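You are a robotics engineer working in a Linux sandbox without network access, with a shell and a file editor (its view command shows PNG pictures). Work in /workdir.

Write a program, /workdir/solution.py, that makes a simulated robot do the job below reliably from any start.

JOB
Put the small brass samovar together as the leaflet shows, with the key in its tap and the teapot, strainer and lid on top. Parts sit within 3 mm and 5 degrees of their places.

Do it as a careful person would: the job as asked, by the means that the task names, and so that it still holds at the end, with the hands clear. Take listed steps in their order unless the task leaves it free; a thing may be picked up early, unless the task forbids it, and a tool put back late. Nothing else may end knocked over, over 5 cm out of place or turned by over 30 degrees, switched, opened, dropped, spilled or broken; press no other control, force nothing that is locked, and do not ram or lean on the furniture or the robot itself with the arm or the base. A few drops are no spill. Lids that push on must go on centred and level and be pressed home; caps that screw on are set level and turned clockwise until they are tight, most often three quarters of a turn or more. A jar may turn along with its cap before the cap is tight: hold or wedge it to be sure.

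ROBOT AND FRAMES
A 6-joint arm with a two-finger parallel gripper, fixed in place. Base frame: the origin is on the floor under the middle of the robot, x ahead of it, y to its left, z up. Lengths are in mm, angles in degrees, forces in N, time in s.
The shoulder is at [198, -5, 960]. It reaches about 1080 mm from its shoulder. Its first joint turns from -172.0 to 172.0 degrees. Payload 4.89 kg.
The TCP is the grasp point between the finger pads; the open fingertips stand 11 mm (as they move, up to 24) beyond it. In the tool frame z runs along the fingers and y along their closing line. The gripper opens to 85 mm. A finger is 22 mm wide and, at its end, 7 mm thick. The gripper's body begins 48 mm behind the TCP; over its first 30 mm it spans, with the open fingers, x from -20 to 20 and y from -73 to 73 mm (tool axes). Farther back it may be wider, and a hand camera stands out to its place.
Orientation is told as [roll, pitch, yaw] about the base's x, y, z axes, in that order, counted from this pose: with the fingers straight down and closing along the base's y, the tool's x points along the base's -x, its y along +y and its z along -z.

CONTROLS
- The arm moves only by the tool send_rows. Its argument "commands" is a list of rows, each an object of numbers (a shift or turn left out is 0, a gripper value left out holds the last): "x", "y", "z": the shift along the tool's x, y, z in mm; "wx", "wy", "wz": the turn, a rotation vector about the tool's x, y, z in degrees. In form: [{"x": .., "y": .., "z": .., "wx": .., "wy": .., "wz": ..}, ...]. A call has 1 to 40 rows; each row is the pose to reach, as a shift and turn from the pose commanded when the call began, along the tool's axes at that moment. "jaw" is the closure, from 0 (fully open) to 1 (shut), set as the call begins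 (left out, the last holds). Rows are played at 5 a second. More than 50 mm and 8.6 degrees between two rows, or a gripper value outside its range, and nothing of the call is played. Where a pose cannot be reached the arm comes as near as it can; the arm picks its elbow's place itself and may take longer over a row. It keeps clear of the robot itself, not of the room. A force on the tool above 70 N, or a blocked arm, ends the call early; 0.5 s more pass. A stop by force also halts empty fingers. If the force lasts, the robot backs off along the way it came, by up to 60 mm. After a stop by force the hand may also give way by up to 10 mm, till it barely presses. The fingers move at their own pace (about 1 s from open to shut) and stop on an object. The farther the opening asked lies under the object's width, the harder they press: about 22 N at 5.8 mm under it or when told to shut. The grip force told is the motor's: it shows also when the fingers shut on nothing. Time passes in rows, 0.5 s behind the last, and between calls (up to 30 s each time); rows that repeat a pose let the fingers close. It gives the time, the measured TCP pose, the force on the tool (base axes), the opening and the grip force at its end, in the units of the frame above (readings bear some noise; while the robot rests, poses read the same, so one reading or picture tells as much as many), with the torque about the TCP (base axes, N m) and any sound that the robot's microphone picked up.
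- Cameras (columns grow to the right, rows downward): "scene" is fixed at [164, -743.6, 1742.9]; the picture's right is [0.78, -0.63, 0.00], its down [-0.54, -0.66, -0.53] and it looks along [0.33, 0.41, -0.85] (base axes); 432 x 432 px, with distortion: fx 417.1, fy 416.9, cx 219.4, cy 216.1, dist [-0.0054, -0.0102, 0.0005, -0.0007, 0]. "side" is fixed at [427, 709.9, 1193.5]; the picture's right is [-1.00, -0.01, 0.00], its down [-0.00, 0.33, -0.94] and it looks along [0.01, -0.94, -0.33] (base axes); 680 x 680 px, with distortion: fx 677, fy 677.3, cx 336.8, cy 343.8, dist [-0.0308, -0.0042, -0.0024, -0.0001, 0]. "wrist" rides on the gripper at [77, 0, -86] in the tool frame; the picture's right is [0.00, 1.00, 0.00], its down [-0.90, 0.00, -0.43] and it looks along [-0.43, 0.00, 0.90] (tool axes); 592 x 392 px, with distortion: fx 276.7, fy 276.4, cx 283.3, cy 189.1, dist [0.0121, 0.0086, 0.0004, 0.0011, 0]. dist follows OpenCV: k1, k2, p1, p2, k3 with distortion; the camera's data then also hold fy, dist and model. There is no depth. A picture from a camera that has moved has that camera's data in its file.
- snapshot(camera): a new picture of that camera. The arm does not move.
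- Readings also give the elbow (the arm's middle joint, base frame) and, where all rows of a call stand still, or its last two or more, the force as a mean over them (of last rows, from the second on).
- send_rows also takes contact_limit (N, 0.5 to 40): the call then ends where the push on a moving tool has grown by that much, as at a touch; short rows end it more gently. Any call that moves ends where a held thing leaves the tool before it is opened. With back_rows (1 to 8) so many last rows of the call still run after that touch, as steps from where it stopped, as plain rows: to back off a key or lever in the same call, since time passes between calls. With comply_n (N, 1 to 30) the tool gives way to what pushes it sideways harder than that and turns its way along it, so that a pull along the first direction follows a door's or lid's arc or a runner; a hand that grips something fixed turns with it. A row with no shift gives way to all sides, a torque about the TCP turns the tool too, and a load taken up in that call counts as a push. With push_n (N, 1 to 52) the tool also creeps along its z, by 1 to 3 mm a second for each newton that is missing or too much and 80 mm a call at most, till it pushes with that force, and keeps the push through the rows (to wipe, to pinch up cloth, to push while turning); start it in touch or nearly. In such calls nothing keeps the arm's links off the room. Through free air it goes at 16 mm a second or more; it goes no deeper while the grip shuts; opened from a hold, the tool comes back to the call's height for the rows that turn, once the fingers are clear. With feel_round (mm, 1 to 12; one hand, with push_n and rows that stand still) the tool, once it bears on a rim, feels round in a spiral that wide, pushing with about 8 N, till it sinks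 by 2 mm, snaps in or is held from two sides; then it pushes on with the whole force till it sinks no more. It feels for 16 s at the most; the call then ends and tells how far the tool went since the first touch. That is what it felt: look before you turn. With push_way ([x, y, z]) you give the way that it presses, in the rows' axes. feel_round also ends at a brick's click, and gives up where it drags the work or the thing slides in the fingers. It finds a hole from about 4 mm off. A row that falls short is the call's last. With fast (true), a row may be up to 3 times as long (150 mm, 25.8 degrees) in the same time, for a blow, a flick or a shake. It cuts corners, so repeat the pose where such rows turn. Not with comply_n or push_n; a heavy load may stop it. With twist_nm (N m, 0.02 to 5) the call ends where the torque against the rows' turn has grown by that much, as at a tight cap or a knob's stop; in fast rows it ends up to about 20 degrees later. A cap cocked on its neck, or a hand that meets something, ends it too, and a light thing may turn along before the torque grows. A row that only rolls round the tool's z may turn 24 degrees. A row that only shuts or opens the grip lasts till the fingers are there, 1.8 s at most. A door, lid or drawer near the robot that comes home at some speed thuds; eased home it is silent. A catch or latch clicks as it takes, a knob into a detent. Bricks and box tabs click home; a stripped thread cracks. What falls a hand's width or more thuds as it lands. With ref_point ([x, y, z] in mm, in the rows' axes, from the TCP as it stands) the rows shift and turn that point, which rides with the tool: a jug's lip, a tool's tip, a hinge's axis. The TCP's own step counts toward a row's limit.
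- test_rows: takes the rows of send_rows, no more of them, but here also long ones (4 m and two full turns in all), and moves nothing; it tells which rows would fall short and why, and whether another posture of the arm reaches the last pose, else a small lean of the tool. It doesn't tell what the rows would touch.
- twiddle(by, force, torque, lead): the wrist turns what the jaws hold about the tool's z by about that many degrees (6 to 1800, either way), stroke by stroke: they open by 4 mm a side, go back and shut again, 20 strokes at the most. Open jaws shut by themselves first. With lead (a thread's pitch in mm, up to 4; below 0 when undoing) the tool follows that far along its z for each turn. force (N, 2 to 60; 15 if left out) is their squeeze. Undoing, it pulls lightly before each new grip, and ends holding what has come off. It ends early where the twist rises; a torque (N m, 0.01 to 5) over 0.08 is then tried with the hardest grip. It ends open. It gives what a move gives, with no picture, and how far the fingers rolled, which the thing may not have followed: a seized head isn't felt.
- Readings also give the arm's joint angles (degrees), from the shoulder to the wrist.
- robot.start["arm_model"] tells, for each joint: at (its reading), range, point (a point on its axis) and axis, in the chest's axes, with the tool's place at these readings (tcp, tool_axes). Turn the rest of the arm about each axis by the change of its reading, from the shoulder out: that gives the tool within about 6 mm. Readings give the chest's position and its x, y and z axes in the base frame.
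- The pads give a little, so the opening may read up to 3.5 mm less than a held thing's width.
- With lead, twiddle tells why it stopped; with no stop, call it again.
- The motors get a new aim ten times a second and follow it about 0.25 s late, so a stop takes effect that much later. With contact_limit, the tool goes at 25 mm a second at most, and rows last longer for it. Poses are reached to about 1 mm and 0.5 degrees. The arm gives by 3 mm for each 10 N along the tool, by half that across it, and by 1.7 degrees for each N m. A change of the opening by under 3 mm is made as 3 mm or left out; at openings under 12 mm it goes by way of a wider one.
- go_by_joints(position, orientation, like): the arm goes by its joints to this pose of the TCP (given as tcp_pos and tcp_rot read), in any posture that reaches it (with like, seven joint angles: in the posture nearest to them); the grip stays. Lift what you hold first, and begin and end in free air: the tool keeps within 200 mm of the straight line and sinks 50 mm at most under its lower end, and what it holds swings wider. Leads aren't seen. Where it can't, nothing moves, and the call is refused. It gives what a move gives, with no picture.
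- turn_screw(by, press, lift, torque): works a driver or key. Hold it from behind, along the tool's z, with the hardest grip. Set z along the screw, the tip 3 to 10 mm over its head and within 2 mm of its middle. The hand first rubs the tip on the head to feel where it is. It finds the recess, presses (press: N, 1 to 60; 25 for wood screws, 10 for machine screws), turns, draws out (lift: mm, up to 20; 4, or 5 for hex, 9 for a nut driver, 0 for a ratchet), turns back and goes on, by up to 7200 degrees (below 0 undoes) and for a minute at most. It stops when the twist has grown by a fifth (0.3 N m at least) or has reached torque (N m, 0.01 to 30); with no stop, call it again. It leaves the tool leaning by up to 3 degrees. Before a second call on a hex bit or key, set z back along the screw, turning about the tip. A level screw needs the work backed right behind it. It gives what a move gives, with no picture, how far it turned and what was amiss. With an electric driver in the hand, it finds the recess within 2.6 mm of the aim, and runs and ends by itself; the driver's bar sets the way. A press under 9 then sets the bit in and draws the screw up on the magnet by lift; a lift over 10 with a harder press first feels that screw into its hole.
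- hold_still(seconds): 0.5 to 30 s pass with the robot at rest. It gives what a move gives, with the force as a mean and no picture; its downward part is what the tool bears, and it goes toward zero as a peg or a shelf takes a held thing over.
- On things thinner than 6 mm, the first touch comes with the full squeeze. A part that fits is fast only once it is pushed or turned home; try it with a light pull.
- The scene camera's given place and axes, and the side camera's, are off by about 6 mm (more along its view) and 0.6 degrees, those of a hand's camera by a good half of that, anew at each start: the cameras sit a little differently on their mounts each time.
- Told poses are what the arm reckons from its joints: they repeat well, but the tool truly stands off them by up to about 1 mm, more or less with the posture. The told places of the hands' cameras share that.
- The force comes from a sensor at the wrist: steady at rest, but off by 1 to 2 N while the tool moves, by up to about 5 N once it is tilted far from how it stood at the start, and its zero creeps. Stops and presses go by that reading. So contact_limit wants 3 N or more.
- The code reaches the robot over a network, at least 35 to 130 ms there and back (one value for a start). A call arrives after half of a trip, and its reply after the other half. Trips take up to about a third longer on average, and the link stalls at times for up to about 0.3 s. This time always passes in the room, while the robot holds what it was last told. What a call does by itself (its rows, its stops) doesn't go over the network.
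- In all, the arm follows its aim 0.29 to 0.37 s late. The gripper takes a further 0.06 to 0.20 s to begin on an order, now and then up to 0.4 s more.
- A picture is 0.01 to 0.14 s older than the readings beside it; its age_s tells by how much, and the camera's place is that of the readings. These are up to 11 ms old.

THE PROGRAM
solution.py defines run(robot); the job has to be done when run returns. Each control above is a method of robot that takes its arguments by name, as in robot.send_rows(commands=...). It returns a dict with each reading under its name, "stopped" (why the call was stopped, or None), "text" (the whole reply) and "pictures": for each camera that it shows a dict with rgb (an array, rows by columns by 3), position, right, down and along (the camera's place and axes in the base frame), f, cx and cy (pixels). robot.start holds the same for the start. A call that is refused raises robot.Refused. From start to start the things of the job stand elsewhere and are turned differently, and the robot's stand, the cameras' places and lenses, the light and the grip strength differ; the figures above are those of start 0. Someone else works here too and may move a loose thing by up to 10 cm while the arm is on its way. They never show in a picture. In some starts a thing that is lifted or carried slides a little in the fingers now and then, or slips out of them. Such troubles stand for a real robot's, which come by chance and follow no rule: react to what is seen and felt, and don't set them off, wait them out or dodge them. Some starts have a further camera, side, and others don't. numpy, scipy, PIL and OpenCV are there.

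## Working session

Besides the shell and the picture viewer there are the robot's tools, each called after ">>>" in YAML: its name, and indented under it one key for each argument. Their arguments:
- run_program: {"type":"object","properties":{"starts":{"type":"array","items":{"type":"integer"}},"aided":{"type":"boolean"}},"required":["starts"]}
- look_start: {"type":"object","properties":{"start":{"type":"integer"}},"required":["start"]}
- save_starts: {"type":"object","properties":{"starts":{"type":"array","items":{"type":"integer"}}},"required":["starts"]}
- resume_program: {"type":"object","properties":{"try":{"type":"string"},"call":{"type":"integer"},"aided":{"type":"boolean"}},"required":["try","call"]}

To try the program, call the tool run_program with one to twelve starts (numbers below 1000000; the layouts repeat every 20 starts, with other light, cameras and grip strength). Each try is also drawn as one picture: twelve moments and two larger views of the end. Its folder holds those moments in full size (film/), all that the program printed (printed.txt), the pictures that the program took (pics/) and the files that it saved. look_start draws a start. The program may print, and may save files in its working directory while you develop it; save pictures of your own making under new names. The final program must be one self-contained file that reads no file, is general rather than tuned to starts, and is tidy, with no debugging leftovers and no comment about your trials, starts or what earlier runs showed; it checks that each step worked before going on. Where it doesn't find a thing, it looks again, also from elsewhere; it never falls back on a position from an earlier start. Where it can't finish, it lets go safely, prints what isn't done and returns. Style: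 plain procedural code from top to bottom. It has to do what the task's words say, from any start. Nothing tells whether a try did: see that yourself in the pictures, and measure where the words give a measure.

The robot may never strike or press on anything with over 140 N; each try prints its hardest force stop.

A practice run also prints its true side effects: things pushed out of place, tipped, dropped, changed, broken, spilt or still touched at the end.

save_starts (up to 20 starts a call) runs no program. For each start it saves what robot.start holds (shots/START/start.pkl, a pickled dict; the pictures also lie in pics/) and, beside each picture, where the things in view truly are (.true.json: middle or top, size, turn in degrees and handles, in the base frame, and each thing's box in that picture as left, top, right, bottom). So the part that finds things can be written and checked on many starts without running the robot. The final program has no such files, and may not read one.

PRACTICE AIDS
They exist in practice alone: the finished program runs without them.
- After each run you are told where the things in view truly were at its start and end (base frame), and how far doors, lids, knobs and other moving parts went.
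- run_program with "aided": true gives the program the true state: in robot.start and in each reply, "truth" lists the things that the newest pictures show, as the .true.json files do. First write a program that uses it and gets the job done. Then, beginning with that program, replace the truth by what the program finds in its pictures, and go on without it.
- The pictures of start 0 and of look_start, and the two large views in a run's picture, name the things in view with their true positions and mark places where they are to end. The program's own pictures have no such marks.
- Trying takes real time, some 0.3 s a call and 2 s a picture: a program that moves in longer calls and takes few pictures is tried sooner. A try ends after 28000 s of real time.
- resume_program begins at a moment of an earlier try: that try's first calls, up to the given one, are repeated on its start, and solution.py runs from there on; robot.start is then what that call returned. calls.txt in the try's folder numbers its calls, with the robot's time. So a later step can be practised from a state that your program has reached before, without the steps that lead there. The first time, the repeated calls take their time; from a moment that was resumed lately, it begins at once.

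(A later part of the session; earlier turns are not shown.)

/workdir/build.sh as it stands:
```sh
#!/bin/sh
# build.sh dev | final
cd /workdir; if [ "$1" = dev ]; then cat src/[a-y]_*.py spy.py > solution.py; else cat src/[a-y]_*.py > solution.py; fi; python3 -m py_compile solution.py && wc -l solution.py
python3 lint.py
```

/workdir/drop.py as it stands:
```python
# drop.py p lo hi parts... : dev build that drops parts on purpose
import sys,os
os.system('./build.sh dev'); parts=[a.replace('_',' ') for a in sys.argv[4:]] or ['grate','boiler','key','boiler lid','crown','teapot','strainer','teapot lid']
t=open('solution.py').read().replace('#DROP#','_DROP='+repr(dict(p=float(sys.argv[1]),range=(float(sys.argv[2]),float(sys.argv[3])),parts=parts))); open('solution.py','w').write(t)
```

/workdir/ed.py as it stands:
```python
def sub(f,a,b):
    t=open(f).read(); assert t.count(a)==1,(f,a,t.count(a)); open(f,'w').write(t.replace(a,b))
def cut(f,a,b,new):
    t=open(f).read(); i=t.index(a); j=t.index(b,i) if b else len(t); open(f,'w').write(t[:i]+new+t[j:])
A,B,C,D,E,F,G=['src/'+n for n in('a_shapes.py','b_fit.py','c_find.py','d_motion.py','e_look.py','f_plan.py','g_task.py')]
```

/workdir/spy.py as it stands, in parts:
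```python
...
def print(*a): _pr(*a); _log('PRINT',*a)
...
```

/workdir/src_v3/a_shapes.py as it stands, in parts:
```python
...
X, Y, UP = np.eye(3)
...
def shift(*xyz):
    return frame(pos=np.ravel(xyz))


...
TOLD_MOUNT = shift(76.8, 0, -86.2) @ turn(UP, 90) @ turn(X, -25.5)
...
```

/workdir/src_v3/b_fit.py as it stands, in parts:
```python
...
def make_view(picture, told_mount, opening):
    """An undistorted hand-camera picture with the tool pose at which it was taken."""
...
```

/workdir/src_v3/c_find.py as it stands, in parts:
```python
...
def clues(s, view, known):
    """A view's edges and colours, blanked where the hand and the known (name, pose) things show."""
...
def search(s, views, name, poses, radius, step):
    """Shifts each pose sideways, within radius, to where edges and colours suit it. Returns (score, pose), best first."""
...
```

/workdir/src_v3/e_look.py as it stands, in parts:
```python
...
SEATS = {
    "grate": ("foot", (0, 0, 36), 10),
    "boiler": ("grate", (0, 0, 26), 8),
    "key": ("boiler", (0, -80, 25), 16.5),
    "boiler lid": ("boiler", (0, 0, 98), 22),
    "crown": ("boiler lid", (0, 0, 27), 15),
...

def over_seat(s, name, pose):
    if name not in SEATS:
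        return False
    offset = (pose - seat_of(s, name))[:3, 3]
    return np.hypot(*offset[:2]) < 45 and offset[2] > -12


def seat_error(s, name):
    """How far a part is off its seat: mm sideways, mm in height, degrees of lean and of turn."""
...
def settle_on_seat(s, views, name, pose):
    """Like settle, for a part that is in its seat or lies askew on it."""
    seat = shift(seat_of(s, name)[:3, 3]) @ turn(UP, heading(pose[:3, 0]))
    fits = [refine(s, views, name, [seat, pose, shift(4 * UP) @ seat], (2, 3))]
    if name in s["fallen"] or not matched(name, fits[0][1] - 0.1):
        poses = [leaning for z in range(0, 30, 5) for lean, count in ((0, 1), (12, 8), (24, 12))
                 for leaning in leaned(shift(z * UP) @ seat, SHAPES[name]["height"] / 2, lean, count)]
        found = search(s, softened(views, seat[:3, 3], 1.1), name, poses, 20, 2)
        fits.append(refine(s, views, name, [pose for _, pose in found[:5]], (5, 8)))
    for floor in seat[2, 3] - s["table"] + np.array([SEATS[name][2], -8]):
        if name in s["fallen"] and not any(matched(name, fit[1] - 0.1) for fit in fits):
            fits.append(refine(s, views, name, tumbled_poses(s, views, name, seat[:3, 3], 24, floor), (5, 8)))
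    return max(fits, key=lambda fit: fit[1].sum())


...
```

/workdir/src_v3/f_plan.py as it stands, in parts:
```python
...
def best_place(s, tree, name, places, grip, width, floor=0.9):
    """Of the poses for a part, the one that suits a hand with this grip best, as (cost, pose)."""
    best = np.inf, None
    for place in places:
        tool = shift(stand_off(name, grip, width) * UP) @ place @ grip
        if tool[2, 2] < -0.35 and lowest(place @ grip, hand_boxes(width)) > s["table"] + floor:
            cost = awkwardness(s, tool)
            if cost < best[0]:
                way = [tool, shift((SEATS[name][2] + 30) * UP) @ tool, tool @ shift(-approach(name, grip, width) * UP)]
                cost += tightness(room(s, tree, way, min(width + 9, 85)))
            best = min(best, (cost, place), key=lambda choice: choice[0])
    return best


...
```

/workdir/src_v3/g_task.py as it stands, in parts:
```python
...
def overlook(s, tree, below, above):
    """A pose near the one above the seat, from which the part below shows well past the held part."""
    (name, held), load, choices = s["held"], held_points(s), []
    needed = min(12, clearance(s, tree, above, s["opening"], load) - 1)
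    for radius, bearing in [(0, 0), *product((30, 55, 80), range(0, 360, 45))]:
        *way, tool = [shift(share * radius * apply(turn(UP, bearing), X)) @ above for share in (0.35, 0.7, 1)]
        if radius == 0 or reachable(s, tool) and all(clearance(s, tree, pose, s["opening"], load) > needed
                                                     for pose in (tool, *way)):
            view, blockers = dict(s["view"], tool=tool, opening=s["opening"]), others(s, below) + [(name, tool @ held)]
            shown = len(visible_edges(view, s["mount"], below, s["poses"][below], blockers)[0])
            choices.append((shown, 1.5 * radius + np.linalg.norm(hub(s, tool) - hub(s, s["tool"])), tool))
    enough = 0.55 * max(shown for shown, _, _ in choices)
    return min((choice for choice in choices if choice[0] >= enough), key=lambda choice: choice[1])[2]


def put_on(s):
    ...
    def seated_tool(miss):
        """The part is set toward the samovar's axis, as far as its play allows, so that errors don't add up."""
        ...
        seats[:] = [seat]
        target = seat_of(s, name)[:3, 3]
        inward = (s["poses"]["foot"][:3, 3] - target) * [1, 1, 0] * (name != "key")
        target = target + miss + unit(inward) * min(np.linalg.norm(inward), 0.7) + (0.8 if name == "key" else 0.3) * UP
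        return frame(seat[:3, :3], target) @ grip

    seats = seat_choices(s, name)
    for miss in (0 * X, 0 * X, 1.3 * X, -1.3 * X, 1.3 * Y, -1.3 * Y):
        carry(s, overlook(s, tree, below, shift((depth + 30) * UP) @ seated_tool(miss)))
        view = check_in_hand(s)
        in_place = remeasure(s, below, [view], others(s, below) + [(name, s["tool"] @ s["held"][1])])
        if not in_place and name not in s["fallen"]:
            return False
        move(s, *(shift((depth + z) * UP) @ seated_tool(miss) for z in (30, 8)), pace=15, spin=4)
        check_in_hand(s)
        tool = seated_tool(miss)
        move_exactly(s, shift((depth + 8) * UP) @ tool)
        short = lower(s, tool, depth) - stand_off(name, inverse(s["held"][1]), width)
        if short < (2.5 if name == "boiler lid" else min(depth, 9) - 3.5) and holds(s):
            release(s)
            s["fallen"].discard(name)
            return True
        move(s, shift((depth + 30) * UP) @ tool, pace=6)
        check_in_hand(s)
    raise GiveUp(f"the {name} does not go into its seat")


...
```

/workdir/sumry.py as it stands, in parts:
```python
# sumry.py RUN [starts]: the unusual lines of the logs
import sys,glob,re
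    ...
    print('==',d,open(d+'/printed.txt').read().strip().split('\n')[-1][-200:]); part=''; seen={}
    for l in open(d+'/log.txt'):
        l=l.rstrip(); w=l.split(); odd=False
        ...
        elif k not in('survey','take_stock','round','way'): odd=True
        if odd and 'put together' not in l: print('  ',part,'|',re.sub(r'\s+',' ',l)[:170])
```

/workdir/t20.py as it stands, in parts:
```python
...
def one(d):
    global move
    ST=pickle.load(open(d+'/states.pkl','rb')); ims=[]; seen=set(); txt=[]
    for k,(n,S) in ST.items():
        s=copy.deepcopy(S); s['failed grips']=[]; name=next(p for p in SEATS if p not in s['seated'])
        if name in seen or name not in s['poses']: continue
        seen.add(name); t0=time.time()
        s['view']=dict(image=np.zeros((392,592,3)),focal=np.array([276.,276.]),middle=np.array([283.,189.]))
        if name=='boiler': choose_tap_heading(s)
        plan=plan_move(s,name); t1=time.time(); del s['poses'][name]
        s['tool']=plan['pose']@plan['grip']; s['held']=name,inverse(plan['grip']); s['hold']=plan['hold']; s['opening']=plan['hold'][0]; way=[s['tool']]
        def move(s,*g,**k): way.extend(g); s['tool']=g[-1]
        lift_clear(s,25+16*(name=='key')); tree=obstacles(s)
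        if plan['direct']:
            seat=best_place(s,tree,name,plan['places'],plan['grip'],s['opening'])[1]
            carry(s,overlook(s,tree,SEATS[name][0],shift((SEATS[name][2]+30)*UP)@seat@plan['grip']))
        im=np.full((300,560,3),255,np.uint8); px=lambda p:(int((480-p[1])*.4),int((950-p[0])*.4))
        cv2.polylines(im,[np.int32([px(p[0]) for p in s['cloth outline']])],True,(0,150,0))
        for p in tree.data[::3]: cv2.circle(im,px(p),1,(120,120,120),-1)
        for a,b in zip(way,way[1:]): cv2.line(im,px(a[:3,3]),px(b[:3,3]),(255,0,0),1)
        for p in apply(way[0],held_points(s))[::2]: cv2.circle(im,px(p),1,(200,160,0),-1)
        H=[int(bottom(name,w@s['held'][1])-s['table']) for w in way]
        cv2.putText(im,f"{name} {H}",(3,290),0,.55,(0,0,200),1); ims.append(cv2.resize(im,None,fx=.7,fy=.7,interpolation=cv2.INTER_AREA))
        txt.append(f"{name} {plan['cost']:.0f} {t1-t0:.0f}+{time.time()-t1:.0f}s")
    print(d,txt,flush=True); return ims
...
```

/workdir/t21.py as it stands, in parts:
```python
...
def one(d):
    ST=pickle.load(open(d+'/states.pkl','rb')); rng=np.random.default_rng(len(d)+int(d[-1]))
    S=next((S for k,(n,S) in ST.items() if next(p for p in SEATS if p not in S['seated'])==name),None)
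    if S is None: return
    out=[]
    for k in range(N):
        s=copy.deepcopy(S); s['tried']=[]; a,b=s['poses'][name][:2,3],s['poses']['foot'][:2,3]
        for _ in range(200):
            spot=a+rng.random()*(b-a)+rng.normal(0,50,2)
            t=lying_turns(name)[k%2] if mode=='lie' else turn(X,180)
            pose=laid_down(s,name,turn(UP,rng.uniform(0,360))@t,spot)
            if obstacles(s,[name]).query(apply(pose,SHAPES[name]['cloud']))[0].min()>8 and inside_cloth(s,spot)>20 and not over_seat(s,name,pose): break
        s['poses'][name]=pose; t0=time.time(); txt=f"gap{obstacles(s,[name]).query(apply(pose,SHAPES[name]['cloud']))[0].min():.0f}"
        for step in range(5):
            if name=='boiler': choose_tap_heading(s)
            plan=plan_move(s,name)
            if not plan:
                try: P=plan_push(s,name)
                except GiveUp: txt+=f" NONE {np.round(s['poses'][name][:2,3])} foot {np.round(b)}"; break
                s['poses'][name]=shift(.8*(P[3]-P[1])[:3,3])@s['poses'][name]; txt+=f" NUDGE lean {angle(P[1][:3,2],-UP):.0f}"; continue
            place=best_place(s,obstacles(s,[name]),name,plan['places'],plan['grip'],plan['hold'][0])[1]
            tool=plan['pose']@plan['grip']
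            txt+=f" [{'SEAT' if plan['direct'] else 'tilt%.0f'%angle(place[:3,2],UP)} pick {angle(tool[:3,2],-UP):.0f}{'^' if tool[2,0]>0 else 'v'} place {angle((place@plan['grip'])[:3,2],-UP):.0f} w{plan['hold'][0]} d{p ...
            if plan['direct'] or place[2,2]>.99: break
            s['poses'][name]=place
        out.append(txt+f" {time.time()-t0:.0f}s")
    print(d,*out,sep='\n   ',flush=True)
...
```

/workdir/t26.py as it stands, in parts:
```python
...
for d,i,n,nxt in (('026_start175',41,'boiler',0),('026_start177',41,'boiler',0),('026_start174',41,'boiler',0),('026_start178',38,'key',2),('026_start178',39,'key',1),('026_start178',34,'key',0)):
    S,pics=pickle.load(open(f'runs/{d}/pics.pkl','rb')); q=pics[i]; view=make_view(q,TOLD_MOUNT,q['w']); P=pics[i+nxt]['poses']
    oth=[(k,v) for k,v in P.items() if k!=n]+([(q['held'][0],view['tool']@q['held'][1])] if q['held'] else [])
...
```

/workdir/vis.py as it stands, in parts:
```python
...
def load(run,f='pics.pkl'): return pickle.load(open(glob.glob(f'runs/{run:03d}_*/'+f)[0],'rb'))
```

View /tmp/show.png

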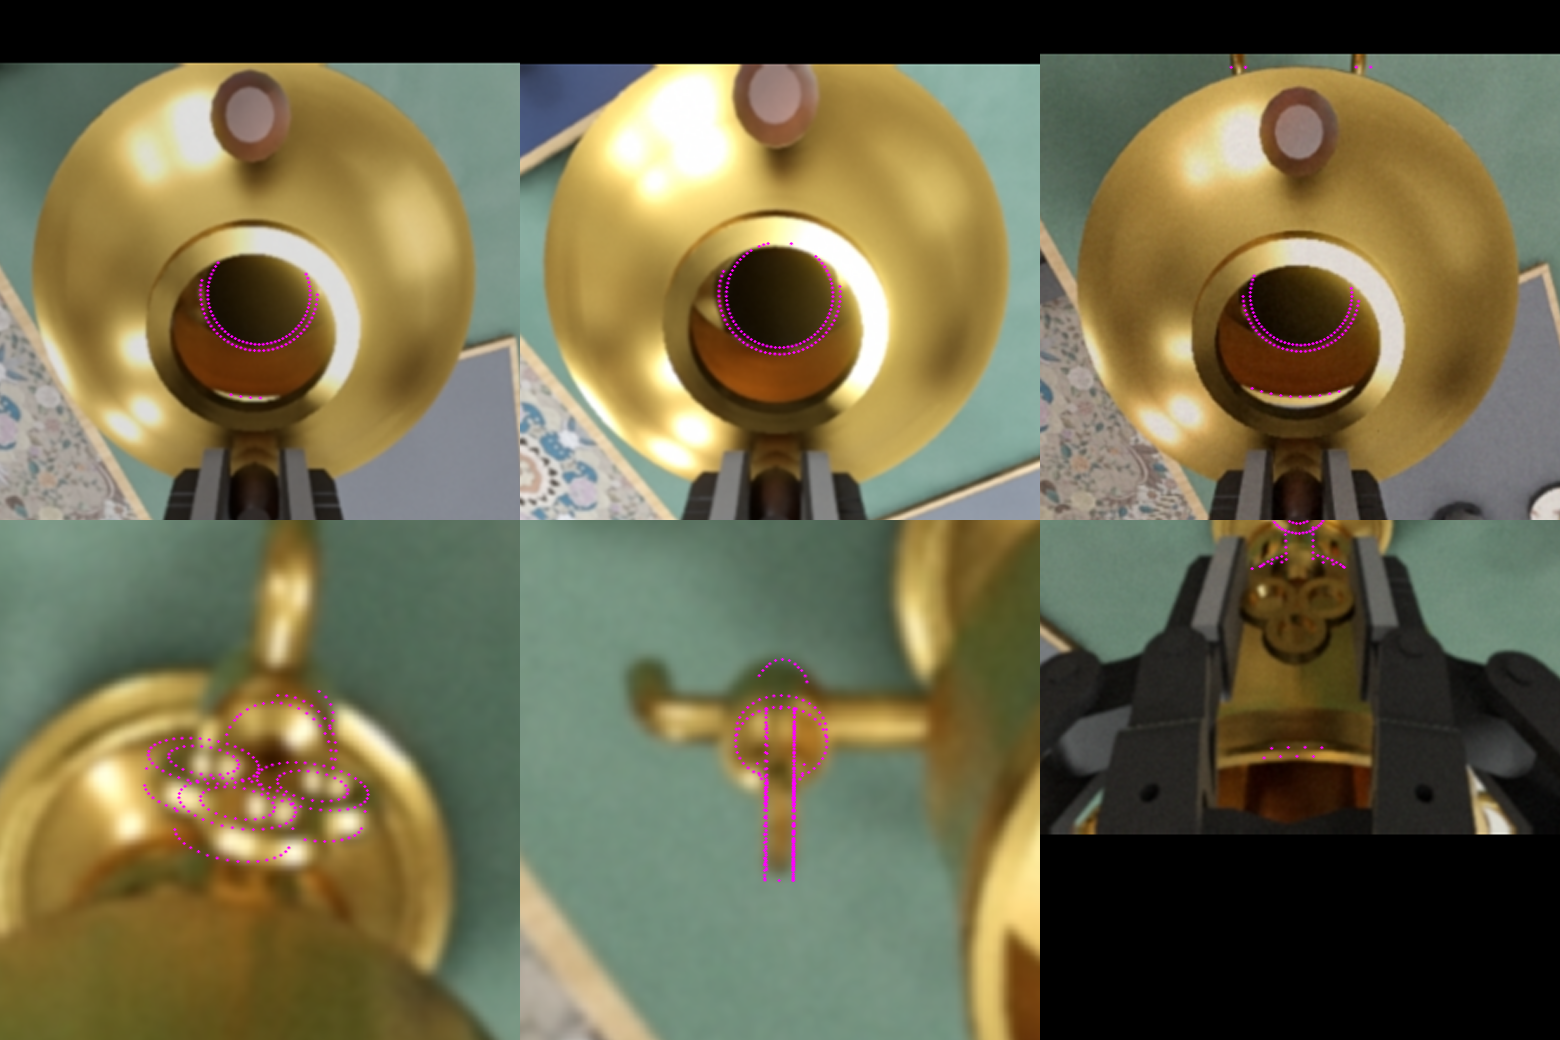

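```bash
cd /workdir && python3 - <<'E'
from ed import *
sub(E,'''    return max(fits, key=lambda fit: fit[1].sum())
''','''    return max(fits, key=lambda fit: fit[1].sum() + 0.15 * (fit is fits[0]))
''')
sub(E,'''def over_seat(''','''def hover(name):
    """The shift to where a part hangs free over its seat; the boiler lid's skirt has to clear the chimney."""
    return shift((SEATS[name][2] + (48 if name == "boiler lid" else 30)) * UP)


def over_seat(''')
sub(F,"shift((SEATS[name][2] + 30) * UP) @ tool","hover(name) @ tool")
sub(G,"shift((depth + 30) * UP) @ seated_tool(miss)))","hover(name) @ seated_tool(miss)))")
sub(G,'''move(s, *(shift((depth + z) * UP) @ seated_tool(miss) for z in (30, 8)), pace=15, spin=4)''','''move(s, hover(name) @ seated_tool(miss), shift((depth + 8) * UP) @ seated_tool(miss), pace=15, spin=4)''')
sub(G,"move(s, shift((depth + 30) * UP) @ tool, pace=6)","move(s, hover(name) @ tool, pace=6)")
sub(G,"product((30, 55, 80), range(0, 360, 45))","product((30, 55, 80, 105), range(0, 360, 45))")
sub('t20.py',"s['failed grips']=[]","s['tried']=[]")
sub('t20.py',"shift((SEATS[name][2]+30)*UP)@seat","hover(name)@seat")
E
cat > t27.py <<'E'
# seat checks of one part on stored views
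import sys,re
exec(open('dev.py').read())
from multiprocessing import Pool
part=sys.argv[1].replace('_',' ')
def one(d):
    S,pics=pickle.load(open(d+'/pics.pkl','rb')); ST=pickle.load(open(d+'/states.pkl','rb')); out=[]
    for l in open(d+'/log.txt'):
        m=re.match(r'\[(\d+) p(\d+) .*locate (.*?) \[(.*?)\] seat',l)
        if not m or m[3]!=part: continue
        p=int(m[2]); s=dict(ST[max(k for k in ST if k<int(m[1]))][1],poses=dict(pics[p]['poses']))
        views=[clues(s,make_view(q,TOLD_MOUNT,q['w']),[]) for q in pics[p-1:p+1]]
        pose,mm=settle_on_seat(s,views,part,s['poses'][part]); s['poses'][part]=pose
        out.append((seat_error(s,part),mm,d[5:],p))
    return out
R=sum(Pool(2).map(one,[d for d in sorted(glob.glob('runs/02[356]*'))],1),[])
E=np.array([r[0] for r in R]); print(part,len(R),np.round(np.percentile(E,[50,90,100],axis=0),1).tolist(),'minmatch',np.round(np.sort([r[1].min() for r in R])[:5],2))
for r in R:
    if np.any(r[0]>(2.1,1.6,2.8,2.8)): print('  ',np.round(r[0],1),np.round(r[1],2),*r[2:])
E
export OMP_NUM_THREADS=1 OPENBLAS_NUM_THREADS=1; time timeout 550 python3 t27.py key
```

```text
key 29 [[0.5, 0.4, 0.7, 0.5], [1.0, 1.1, 1.4, 1.0], [1.6, 1.5, 2.3, 2.3]] minmatch [0.39 0.41 0.41 0.42 0.42]
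real	0m14.789s
user	0m23.571s
sys	0m1.644s
```

```bash
cd /workdir && python3 drop.py 0.5 0.35 1.0 && python3 - <<'E'
t=open('sumry.py').read()
t=t.replace("        if odd and 'put together' not in l:","        if k=='forget_held' or 'slipped from' in l or 'held thing left' in l and 'row 1' in l: odd=False\n        if k=='locate' and 'tilt' in l and float(re.search(r'tilt ([\\d.]+)',l)[1])>25: odd=True\n        if odd and 'put together' not in l:")
open('sumry.py','w').write(t)
E
```

```text
1751 solution.py
dups [] unused []
shadow visible_edges {'others'}
shadow fit_pose {'others'}
unused local let_go {None}
long [510, 955, 1381]
```

>>> run_program:
  starts: [180,181,182,184,186,188,190,193]
  aided: true

```text
start 180: the program ran to its end; ended at 1515 s after 593 calls; force stops 0; side effects: none; picture: runs/027_start180/film.png
truly, at the start (base frame, mm): samovar foot middle [617.0, -257.0, 763.0], turned 7.0 degrees; fire grate middle [409.0, -433.0, 763.0], turned 145.0 degrees; samovar boiler middle [444.0, 132.0, 819.0], turned -72.0 degrees; tap key middle [444.0, -68.0, 774.0], turned 157.0 degrees; boiler lid middle [550.0, -427.0, 768.0], turned -80.0 degrees; teapot crown middle [572.0, -100.0, 767.0], turned 168.0 degrees; small rose teapot middle [468.0, -654.0, 781.0], turned 97.0 degrees; tea strainer middle [556.0, -640.0, 767.0], turned -91.0 degrees; small rose teapot lid middle [646.0, -700.0, 761.0], turned -42.0 degrees; blue felt board middle [534.0, 16.0, 755.0], turned -98.0 degrees
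truly, at the end (base frame, mm): samovar foot middle [617.0, -257.0, 763.0], turned 7.0 degrees; fire grate middle [617.0, -257.0, 793.0], turned 167.0 degrees; samovar boiler middle [592.0, -248.0, 872.0], turned -110.0 degrees; tap key middle [542.0, -229.0, 852.0], turned 70.0 degrees; boiler lid middle [617.0, -257.0, 919.0], turned -110.0 degrees; teapot crown middle [617.0, -257.0, 945.0], turned 128.0 degrees; small rose teapot middle [618.0, -255.0, 986.0], turned -110.0 degrees; tea strainer middle [617.0, -258.0, 1002.0], turned -114.0 degrees; small rose teapot lid middle [483.0, -140.0, 754.0], turned 154.0 degrees; blue felt board middle [534.0, 16.0, 755.0], turned -98.0 degrees; samovar leaflet middle [841.0, -263.0, 873.0], turned -98.0 degrees; grey felt board middle [543.0, -555.0, 744.0], turned -91.0 degrees
Trying again: the grate slipped from its hold.
Trying again: the key slipped from its hold.
Trying again: the boiler lid slipped from its hold.
Trying again: the strainer slipped from its hold.
Trying again: the arm did not get along its way (none is clear).
Trying again: the teapot lid slipped from its hold.
Stopped: the teapot lid could not be put on. Not put on: teapot lid.

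start 181: the program ran to its end; ended at 1237 s after 466 calls; force stops 0; side effects: none; picture: runs/027_start181/film.png
truly, at the start (base frame, mm): samovar foot middle [644.0, -334.0, 763.0], turned -11.0 degrees; fire grate middle [395.0, -456.0, 763.0], turned 111.0 degrees; samovar boiler middle [633.0, 90.0, 819.0], turned 49.0 degrees; tap key middle [447.0, 148.0, 765.0], turned -14.0 degrees; boiler lid middle [610.0, -490.0, 768.0], turned -90.0 degrees; teapot crown middle [560.0, -134.0, 763.0], turned 22.0 degrees; small rose teapot middle [446.0, -658.0, 781.0], turned 16.0 degrees; tea strainer middle [565.0, -635.0, 767.0], turned -90.0 degrees; small rose teapot lid middle [643.0, -588.0, 765.0], turned 88.0 degrees; grey felt board middle [550.0, -550.0, 744.0], turned -90.0 degrees
truly, at the end (base frame, mm): samovar foot middle [644.0, -334.0, 763.0], turned -11.0 degrees; fire grate middle [644.0, -334.0, 793.0], turned 7.0 degrees; samovar boiler middle [627.0, -313.0, 872.0], turned -140.0 degrees; tap key middle [593.0, -272.0, 852.0], turned -139.0 degrees; boiler lid middle [644.0, -332.0, 919.0], turned 41.0 degrees; teapot crown middle [644.0, -333.0, 945.0], turned 130.0 degrees; small rose teapot middle [645.0, -331.0, 986.0], turned -140.0 degrees; tea strainer middle [643.0, -333.0, 1002.0], turned -54.0 degrees; small rose teapot lid middle [643.0, -333.0, 1029.0], turned -65.0 degrees; samovar leaflet middle [867.0, -175.0, 873.0], turned -90.0 degrees
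Trying again: the grate slipped from its hold.
Trying again: the boiler slipped from its hold.
Trying again: the key slipped from its hold.
Trying again: the hand has no room to get at the key.
Trying again: the teapot slipped from its hold.
Trying again: the strainer slipped from its hold.
Trying again: the teapot lid slipped from its hold.
The samovar is put together.

start 182: the program ran to its end; ended at 1236 s after 622 calls; force stops 0; side effects: sv crown on the floor; picture: runs/027_start182/film.png
truly, at the start (base frame, mm): samovar foot middle [651.0, -240.0, 763.0], turned -168.0 degrees; fire grate middle [508.0, -458.0, 766.0], turned 175.0 degrees; samovar boiler middle [627.0, -10.0, 819.0], turned 142.0 degrees; tap key middle [463.0, 56.0, 774.0], turned -107.0 degrees; boiler lid middle [610.0, -440.0, 768.0], turned -90.0 degrees; teapot crown middle [451.0, 166.0, 767.0], turned 42.0 degrees; small rose teapot middle [440.0, -604.0, 781.0], turned 169.0 degrees; tea strainer middle [560.0, -652.0, 758.0], turned -126.0 degrees; small rose teapot lid middle [650.0, -618.0, 765.0], turned 105.0 degrees; blue felt board middle [560.0, 42.0, 755.0], turned -96.0 degrees; samovar leaflet middle [873.0, -154.0, 873.0], turned -86.0 degrees
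truly, at the end (base frame, mm): samovar foot middle [651.0, -240.0, 763.0], turned -168.0 degrees; fire grate middle [651.0, -240.0, 793.0], turned -146.0 degrees; samovar boiler middle [627.0, -231.0, 872.0], turned -110.0 degrees; tap key middle [577.0, -213.0, 852.0], turned -110.0 degrees; boiler lid middle [651.0, -240.0, 919.0], turned -110.0 degrees; teapot crown middle [309.0, -299.0, 32.0], turned 83.0 degrees; small rose teapot middle [440.0, -604.0, 781.0], turned 169.0 degrees; tea strainer middle [560.0, -652.0, 758.0], turned -126.0 degrees; small rose teapot lid middle [650.0, -618.0, 765.0], turned 104.0 degrees; brass weight of 500 g middle [650.0, 550.0, 779.0], turned 90.0 degrees
Trying again: the grate slipped from its hold.
Trying again: the key slipped from its hold.
Trying again: the boiler lid slipped from its hold.
Trying again: the crown slipped from its hold.
Trying again: the crown was not found.
Trying again: the crown was not found.
Trying again: the crown was not found.
Trying again: the crown was not found.
Trying again: the crown was not found.
Trying again: the crown was not found.
Trying again: the crown was not found.
Trying again: the crown was not found.
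Trying again: the crown was not found.
Stopped: the crown could not be put on. Not put on: crown, teapot, strainer, teapot lid.

start 184: the program ran to its end; ended at 820 s after 211 calls; force stops 0; side effects: none; picture: runs/027_start184/film.png
truly, at the start (base frame, mm): samovar foot middle [566.0, -251.0, 763.0], turned 22.0 degrees; fire grate middle [470.0, -477.0, 766.0], turned -98.0 degrees; samovar boiler middle [631.0, 49.0, 819.0], turned -78.0 degrees; tap key middle [573.0, -133.0, 765.0], turned 78.0 degrees; boiler lid middle [628.0, -461.0, 768.0], turned 117.0 degrees; teapot crown middle [485.0, 34.0, 767.0], turned 18.0 degrees; small rose teapot middle [524.0, -617.0, 781.0], turned -90.0 degrees; tea strainer middle [611.0, -690.0, 767.0], turned -132.0 degrees; small rose teapot lid middle [704.0, -678.0, 765.0], turned -147.0 degrees; grey felt board middle [595.0, -574.0, 744.0], turned -90.0 degrees
truly, at the end (base frame, mm): samovar foot middle [566.0, -251.0, 763.0], turned 22.0 degrees; fire grate middle [566.0, -251.0, 793.0], turned -33.0 degrees; samovar boiler middle [550.0, -231.0, 872.0], turned -143.0 degrees; tap key middle [524.0, -205.0, 747.0], turned -48.0 degrees; boiler lid middle [628.0, -461.0, 768.0], turned 117.0 degrees; teapot crown middle [485.0, 34.0, 767.0], turned 18.0 degrees; small rose teapot middle [524.0, -617.0, 781.0], turned -90.0 degrees; tea strainer middle [611.0, -690.0, 767.0], turned -132.0 degrees; small rose teapot lid middle [704.0, -678.0, 765.0], turned -147.0 degrees; blue felt board middle [608.0, 19.0, 755.0], turned -78.0 degrees; grey felt board middle [595.0, -574.0, 744.0], turned -90.0 degrees
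Trying again: the grate slipped from its hold.
Trying again: the grate slipped from its hold.
Trying again: the key slipped from its hold.
Trying again: the hand has no room to get at the key.
Trying again: the hand has no room to get at the key.
Trying again: the hand has no room to get at the key.
Trying again: the hand has no room to get at the key.
Trying again: the hand has no room to get at the key.
Trying again: the hand has no room to get at the key.
Trying again: the hand has no room to get at the key.
Trying again: the hand has no room to get at the key.
Trying again: the hand has no room to get at the key.
Stopped: the key could not be put on. Not put on: key, boiler lid, crown, teapot, strainer, teapot lid.

start 186: the program ran to its end; ended at 1591 s after 581 calls; force stops 0; side effects: none; picture: runs/027_start186/film.png
truly, at the start (base frame, mm): samovar foot middle [464.0, -190.0, 763.0], turned -162.0 degrees; fire grate middle [350.0, -380.0, 764.0], turned 53.0 degrees; samovar boiler middle [588.0, 25.0, 819.0], turned 106.0 degrees; tap key middle [435.0, 125.0, 774.0], turned 15.0 degrees; boiler lid middle [497.0, -368.0, 768.0], turned -140.0 degrees; teapot crown middle [373.0, 208.0, 764.0], turned -11.0 degrees; small rose teapot middle [405.0, -634.0, 777.0], turned 75.0 degrees; tea strainer middle [508.0, -578.0, 767.0], turned -92.0 degrees; small rose teapot lid middle [579.0, -624.0, 765.0], turned -109.0 degrees; blue felt board middle [519.0, 90.0, 755.0], turned -89.0 degrees; samovar leaflet middle [842.0, -221.0, 873.0], turned -100.0 degrees
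truly, at the end (base frame, mm): samovar foot middle [464.0, -190.0, 763.0], turned -162.0 degrees; fire grate middle [464.0, -190.0, 793.0], turned 71.0 degrees; samovar boiler middle [441.0, -178.0, 872.0], turned -116.0 degrees; tap key middle [393.0, -155.0, 852.0], turned 64.0 degrees; boiler lid middle [463.0, -190.0, 919.0], turned -116.0 degrees; teapot crown middle [635.0, -383.0, 765.0], turned -33.0 degrees; small rose teapot middle [466.0, -189.0, 974.0], turned -116.0 degrees; tea strainer middle [508.0, -578.0, 767.0], turned -92.0 degrees; small rose teapot lid middle [579.0, -624.0, 765.0], turned -109.0 degrees; samovar leaflet middle [842.0, -221.0, 873.0], turned -100.0 degrees; blue felt board middle [519.0, 90.0, 755.0], turned -89.0 degrees
Trying again: the grate slipped from its hold.
Trying again: the boiler lid slipped from its hold.
Trying again: the crown slipped from its hold.
Trying again: the teapot slipped from its hold.
Trying again: the teapot was not found.
Trying again: the teapot was not found.
Trying again: the teapot was not found.
Trying again: the teapot was not found.
Trying again: the hand has no room to get at the teapot.
~~~~~~~~^^^^^^^^^^^^^^^^^^^^^^^^^^^^^^^^^^^^^^^^^^^^^^^^^^^^^^^
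  File "solution.py", line 965, in look_from
    travel(s, tool, 85)
    ~~~~~~^^^^^^^^^^^^^
  File "solution.py", line 860, in travel
    stopped = move(s, *goals, opening=opening) if goals else "none is clear"
              ~~~~^^^^^^^^^^^^^^^^^^^^^^^^^^^^
  File "solution.py", line 1720, in move
    if f is None: return _mv(s,*goals,**k)
                         ~~~^^^^^^^^^^^^^^
  File "solution.py", line 1707, in move
    return _mv0(s,*goals,**k)
  File "solution.py", line 750, in move
    reply = note(s, s["robot"].send_rows(commands=rows, **options))
                    ~~~~~~~~~~~~~~~~~~~~^^^^^^^^^^^^^^^^^^^^^^^^^^
  File "solution.py", line 1661, in f
    if _D['n']>1500 or time.time()-s.t>4000: raise RuntimeError('guard')
                                             ^^^^^^^^^^^^^^^^^^^^^^^^^^^
RuntimeError: guard

start 188: the program ran to its end; ended at 1416 s after 515 calls; force stops 0; side effects: none; picture: runs/027_start188/film.png
truly, at the start (base frame, mm): samovar foot middle [603.0, -150.0, 763.0], turned 159.0 degrees; fire grate middle [478.0, -398.0, 766.0], turned 171.0 degrees; samovar boiler middle [597.0, 255.0, 819.0], turned 106.0 degrees; tap key middle [512.0, 92.0, 774.0], turned -88.0 degrees; boiler lid middle [649.0, -380.0, 768.0], turned -89.0 degrees; teapot crown middle [540.0, 4.0, 767.0], turned -43.0 degrees; small rose teapot middle [490.0, -572.0, 781.0], turned 172.0 degrees; tea strainer middle [608.0, -588.0, 762.0], turned -71.0 degrees; small rose teapot lid middle [690.0, -519.0, 765.0], turned -89.0 degrees; grey felt board middle [591.0, -441.0, 744.0], turned -89.0 degrees
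truly, at the end (base frame, mm): samovar foot middle [603.0, -150.0, 763.0], turned 159.0 degrees; fire grate middle [603.0, -150.0, 793.0], turned -149.0 degrees; samovar boiler middle [579.0, -142.0, 872.0], turned -110.0 degrees; tap key middle [529.0, -124.0, 852.0], turned 70.0 degrees; boiler lid middle [603.0, -151.0, 919.0], turned -110.0 degrees; teapot crown middle [603.0, -151.0, 945.0], turned -121.0 degrees; small rose teapot middle [605.0, -148.0, 986.0], turned -110.0 degrees; tea strainer middle [604.0, -150.0, 1002.0], turned 65.0 degrees; small rose teapot lid middle [604.0, -150.0, 1029.0], turned -74.0 degrees
Trying again: the boiler slipped from its hold.
Trying again: the key slipped from its hold.
Trying again: the hand has no room to get at the key.
Trying again: the crown slipped from its hold.
Trying again: the teapot slipped from its hold.
Trying again: the key is no longer where it was.
Trying again: the strainer slipped from its hold.
Trying again: the strainer slipped from its hold.
The samovar is put together.

start 190: the program ran to its end; ended at 1223 s after 470 calls; force stops 0; side effects: none; picture: runs/027_start190/film.png
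truly, at the start (base frame, mm): samovar foot middle [733.0, -220.0, 763.0], turned 55.0 degrees; fire grate middle [651.0, -425.0, 766.0], turned 123.0 degrees; samovar boiler middle [734.0, -1.0, 819.0], turned -22.0 degrees; tap key middle [595.0, -95.0, 774.0], turned -29.0 degrees; boiler lid middle [762.0, -477.0, 768.0], turned -90.0 degrees; teapot crown middle [577.0, 157.0, 765.0], turned 1.0 degrees; small rose teapot middle [632.0, -581.0, 781.0], turned -90.0 degrees; tea strainer middle [718.0, -623.0, 767.0], turned -90.0 degrees; small rose teapot lid middle [812.0, -696.0, 756.0], turned -13.0 degrees
truly, at the end (base frame, mm): samovar foot middle [733.0, -220.0, 763.0], turned 55.0 degrees; fire grate middle [732.0, -220.0, 793.0], turned -134.0 degrees; samovar boiler middle [707.0, -210.0, 872.0], turned -111.0 degrees; tap key middle [658.0, -190.0, 852.0], turned 70.0 degrees; boiler lid middle [732.0, -220.0, 919.0], turned 69.0 degrees; teapot crown middle [732.0, -220.0, 945.0], turned -175.0 degrees; small rose teapot middle [733.0, -219.0, 986.0], turned -110.0 degrees; tea strainer middle [653.0, -321.0, 758.0], turned -125.0 degrees; small rose teapot lid middle [812.0, -696.0, 756.0], turned -13.0 degrees; blue felt board middle [700.0, 25.0, 755.0], turned -87.0 degrees; samovar leaflet middle [1017.0, -308.0, 873.0], turned -75.0 degrees; grey felt board middle [702.0, -538.0, 744.0], turned -90.0 degrees
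Trying again: the grate slipped from its hold.
Trying again: the boiler has shifted in the hand.
Trying again: the key slipped from its hold.
Trying again: the hand has no room to get at the key.
Trying again: the hand has no room to get at the key.
Trying again: the boiler lid slipped from its hold.
Trying again: the crown slipped from its hold.
Trying again: the teapot slipped from its hold.
Trying again: the strainer slipped from its hold.
Stopped: the key could not be put on. Not put on: key, strainer, teapot lid.

start 193: the program ran to its end; ended at 1203 s after 460 calls; force stops 0; side effects: none; picture: runs/027_start193/film.png
truly, at the start (base frame, mm): samovar foot middle [698.0, -203.0, 763.0], turned 176.0 degrees; fire grate middle [598.0, -347.0, 766.0], turned 74.0 degrees; samovar boiler middle [773.0, 59.0, 819.0], turned 18.0 degrees; tap key middle [650.0, 214.0, 774.0], turned -5.0 degrees; boiler lid middle [764.0, -371.0, 768.0], turned -119.0 degrees; teapot crown middle [571.0, 240.0, 765.0], turned 73.0 degrees; small rose teapot middle [584.0, -530.0, 781.0], turned 74.0 degrees; tea strainer middle [686.0, -568.0, 767.0], turned -30.0 degrees; small rose teapot lid middle [806.0, -565.0, 765.0], turned 36.0 degrees
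truly, at the end (base frame, mm): samovar foot middle [698.0, -203.0, 763.0], turned 176.0 degrees; fire grate middle [698.0, -202.0, 793.0], turned 137.0 degrees; samovar boiler middle [674.0, -193.0, 872.0], turned -109.0 degrees; tap key middle [624.0, -175.0, 852.0], turned -109.0 degrees; boiler lid middle [698.0, -202.0, 919.0], turned 71.0 degrees; teapot crown middle [698.0, -202.0, 945.0], turned 3.0 degrees; small rose teapot middle [698.0, -201.0, 986.0], turned -110.0 degrees; tea strainer middle [698.0, -203.0, 1002.0], turned -15.0 degrees; small rose teapot lid middle [698.0, -203.0, 1029.0], turned 70.0 degrees
Trying again: the grate slipped from its hold.
Trying again: the boiler slipped from its hold.
Trying again: the boiler lid slipped from its hold.
Trying again: the teapot slipped from its hold.
The samovar is put together.
```

```bash
cd /workdir && ls && wc -l src/*.py && python3 sumry.py 027 | head -150
```

```text
__pycache__
ba.py
ba_pieces.pkl
ba_state.pkl
build.sh
collect.py
collect2.py
dev.py
drop.py
ed.py
exp1.py
explore1.py
explore2.py
explore3.py
explore4.py
explore5.py
fake.py
fallen.pkl
inhand.pkl
inhand_o.pkl
inhand_t.pkl
lib0.py
lint.py
mkset.py
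pics
prep.pkl
prep.py
prep2.py
resume.py
runs
shots
show.py
solution.py
spy.py
src
src_v1
src_v2
src_v3
start0
strat.py
sumry.py
t1.py
t10.py
t11.py
t12.py
t13.py
t14.py
t15.py
t16.py
t17.py
t18.py
t19.py
t2.py
t20.py
t21.py
t22.py
t23.py
t24.py
t25.py
t26.py
t27.py
t3.py
t4.py
t5.py
t6.py
t7.py
t8.py
t9.py
v
vis.py
  274 src/a_shapes.py
  151 src/b_fit.py
  256 src/c_find.py
  285 src/d_motion.py
  210 src/e_look.py
  211 src/f_plan.py
  259 src/g_task.py
 1646 total
== runs/027_start180 Stopped: the teapot lid could not be put on. Not put on: teapot lid.
   grate | [40 p15 106s] STOP stopped in row 5: the held thing left the tool; [-3.6, -1.0, 10.6]
   key | [105 p35 233s] plan_move lean 5 pick 5 direct True cost 84 w 30 depth 8.0 open 44
   key | [115 p37 259s] FORCED key h 106 r 136
   key | [116 p37 260s] STOP None [-0.8, 0.1, 0.3]
   key | [134 p45 351s] plan_move lean 30 pick 30 direct True cost 77 w 30 depth 18.0 open 44
   boiler lid | [174 p55 442s] FORCED boiler lid h 230 r 151
   boiler lid | [175 p55 443s] STOP None [0.0, -0.1, 0.0]
   strainer | [288 p87 678s] FORCED strainer h 95 r 180
   key | [299 p91 700s] PRINT Trying again: the arm did not get along its way (none is clear).
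   strainer | [307 p95 757s] locate strainer [0.67 0.58] err[-57.2 49.6 -96.8] tilt 178.1/1 dyaw -0.0
   strainer | [307 p95 757s] plan_move lean 115 pick 67 direct False cost 151 w 40 depth 12.5 open 54
   strainer | [319 p98 812s] check_in_hand w 38.4 [0.77] change [-0.1 -0. 1.8 -0. -5.7 0.2] err[ 0.7 -1.9 -0.1] tilt 75.5/79 dyaw 0.0
   strainer | [323 p98 820s] lower short -15.5 force [ 0.4 -0.4 5.4]
   strainer | [325 p98 824s] put_down tool [ 465. -340. 813.]
   strainer | [329 p100 831s] locate strainer [0.72 0.52] err[-0.1 -0.6 -0.9] tilt 80.8/81 dyaw -0.0
   strainer | [329 p100 831s] plan_move lean 15 pick 66 direct False cost 56 w 49 depth 12.0 open 63
   strainer | [344 p103 874s] put_down tool [ 475. -356. 818.]
   teapot lid | [380 p113 944s] plan_move lean 25 pick 6 direct True cost 48 w 14 depth 6.5 open 28
   teapot lid | [390 p115 967s] FORCED teapot lid h 308 r 171
   teapot lid | [391 p115 969s] STOP None [-0.3, -0.9, -0.2]
   key | [397 p117 978s] locate key [0.49 0.69] seat [0.7 0.8 2.5 0.4] err[-0.2 -1. -1.1] tilt 2.5/0 dyaw -0.1
   teapot lid | [406 p121 1023s] locate teapot lid [0.72 0.71] err[ 0.1 -0.1 0.2] tilt 132.0/131 dyaw 0.0
   teapot lid | [406 p121 1023s] plan_move lean 100 pick 33 direct False cost 156 w 50 depth 11.5 open 64
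   teapot lid | [423 p124 1086s] put_down tool [ 462. -386. 814.]
   teapot lid | [427 p126 1092s] locate teapot lid [0.72 0.68] err[-0.4 -0.9 0.2] tilt 130.4/130 dyaw -0.0
   teapot lid | [427 p126 1092s] plan_move lean 130 pick 2 direct False cost 118 w 50 depth 7.0 open 64
   teapot lid | [436 p128 1126s] check_in_hand w 49.2 [0.55] change [ 0.2 -0.4 12.1 -0.1 0.6 1. ] err[ -0.7 -0.8 -10.9] tilt 129.8/130 dyaw 0.0
   teapot lid | [438 p129 1132s] check_in_hand w 49.2 [0.58] change [ 0. -0. 0. -0. 0.4 0.2] err[ -0.4 -0.9 -11.5] tilt 130.7/132 dyaw 0.0
   teapot lid | [444 p129 1144s] put_down tool [ 484. -144. 818.]
   teapot lid | [448 p131 1150s] locate teapot lid [0.65 0.68] err[ 0.4 -1.4 0.3] tilt 130.9/131 dyaw -0.0
   teapot lid | [448 p131 1150s] plan_move lean 130 pick 3 direct False cost 118 w 50 depth 7.0 open 64
   teapot lid | [465 p134 1201s] put_down tool [ 484. -144. 818.]
   teapot lid | [469 p136 1206s] locate teapot lid [0.7 0.63] err[-0.3 -1.4 -0.1] tilt 131.2/130 dyaw 0.0
   teapot lid | [469 p136 1206s] plan_move lean 130 pick 6 direct False cost 131 w 50 depth 12.0 open 64
   teapot lid | [487 p139 1253s] put_down tool [ 484. -145. 818.]
   teapot lid | [491 p141 1259s] locate teapot lid [0.67 0.69] err[-0.4 -0.9 -0. ] tilt 130.7/130 dyaw -0.0
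   teapot lid | [491 p141 1259s] plan_move lean 130 pick 4 direct False cost 119 w 50 depth 7.0 open 64
   teapot lid | [499 p143 1292s] check_in_hand w 49.2 [0.57] change [ 0.1 0. -0.4 -0.1 0.1 1.4] err[ 0.2 -1. -0.1] tilt 130.5/130 dyaw -0.0
   teapot lid | [507 p144 1305s] put_down tool [ 484. -145. 818.]
   teapot lid | [511 p146 1311s] locate teapot lid [0.68 0.63] err[ 0.5 -1.5 -0. ] tilt 131.1/130 dyaw 0.0
   teapot lid | [511 p146 1311s] plan_move lean 130 pick 6 direct False cost 131 w 50 depth 12.0 open 64
   teapot lid | [528 p149 1356s] put_down tool [ 484. -144. 818.]
   teapot lid | [532 p151 1362s] locate teapot lid [0.73 0.63] err[ 0.4 -1. -0.2] tilt 131.6/131 dyaw -0.0
   teapot lid | [532 p151 1362s] plan_move lean 130 pick 5 direct False cost 131 w 50 depth 12.0 open 64
   teapot lid | [549 p154 1410s] put_down tool [ 483. -144. 818.]
   teapot lid | [553 p156 1416s] locate teapot lid [0.6 0.62] err[ 0. -1.5 -0.6] tilt 132.7/131 dyaw -0.0
   teapot lid | [553 p156 1416s] plan_move lean 130 pick 4 direct False cost 125 w 50 depth 7.0 open 64
   teapot lid | [570 p159 1462s] put_down tool [ 484. -151. 819.]
   teapot lid | [574 p161 1468s] locate teapot lid [0.71 0.64] err[-0.6 -0.7 -0. ] tilt 131.0/130 dyaw -0.0
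   teapot lid | [574 p161 1468s] plan_move lean 130 pick 5 direct False cost 130 w 50 depth 12.0 open 64
   teapot lid | [592 p164 1513s] put_down tool [ 484. -144. 818.]
   teapot lid | [592 p164 1513s] PRINT Stopped: the teapot lid could not be put on. Not put on: teapot lid.
== runs/027_start181 The samovar is put together.
   grate | [42 p16 112s] FORCED grate h 55 r 109
   grate | [53 p20 144s] locate grate [0.52 0.61] err[-0.3 -0.5 0.3] tilt 93.4/92 dyaw -0.0
   grate | [53 p20 144s] plan_move lean 40 pick 53 direct False cost 124 w 56 depth 7.0 open 70
   grate | [68 p23 204s] lower short 0.6 force [-4.7 2.1 4.8]
   grate | [70 p23 207s] put_down tool [ 480. -347. 808.]
   boiler | [113 p35 289s] FORCED boiler h 55 r 333
   boiler | [137 p45 335s] survey
   key | [180 p57 461s] check_in_hand w 29.7 [0.64] change [ 0. -0. -2.1 -1.7 0.2 0.1] err[ 1.1 0.4 -0.5] tilt 3.1/3 dyaw 0.1
   key | [181 p57 470s] FORCED key h 137 r 128
   key | [182 p57 472s] STOP None [0.3, 1.3, -0.3]
   key | [188 p59 481s] locate key [0.57 0.5 ] seat [ 4. 15.8 150.4 80. ] err[-99.1 -77.2 89.3] tilt 150.4/100 dyaw 86.2Traceback (most recent call last):
  File "/workdir/sumry.py", line 17, in <module>
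    elif k=='plan_move': odd=float(w[5])>22 or 'False' in l or float(w[11])>70
                                   ~^^^
IndexError: list index out of range
```

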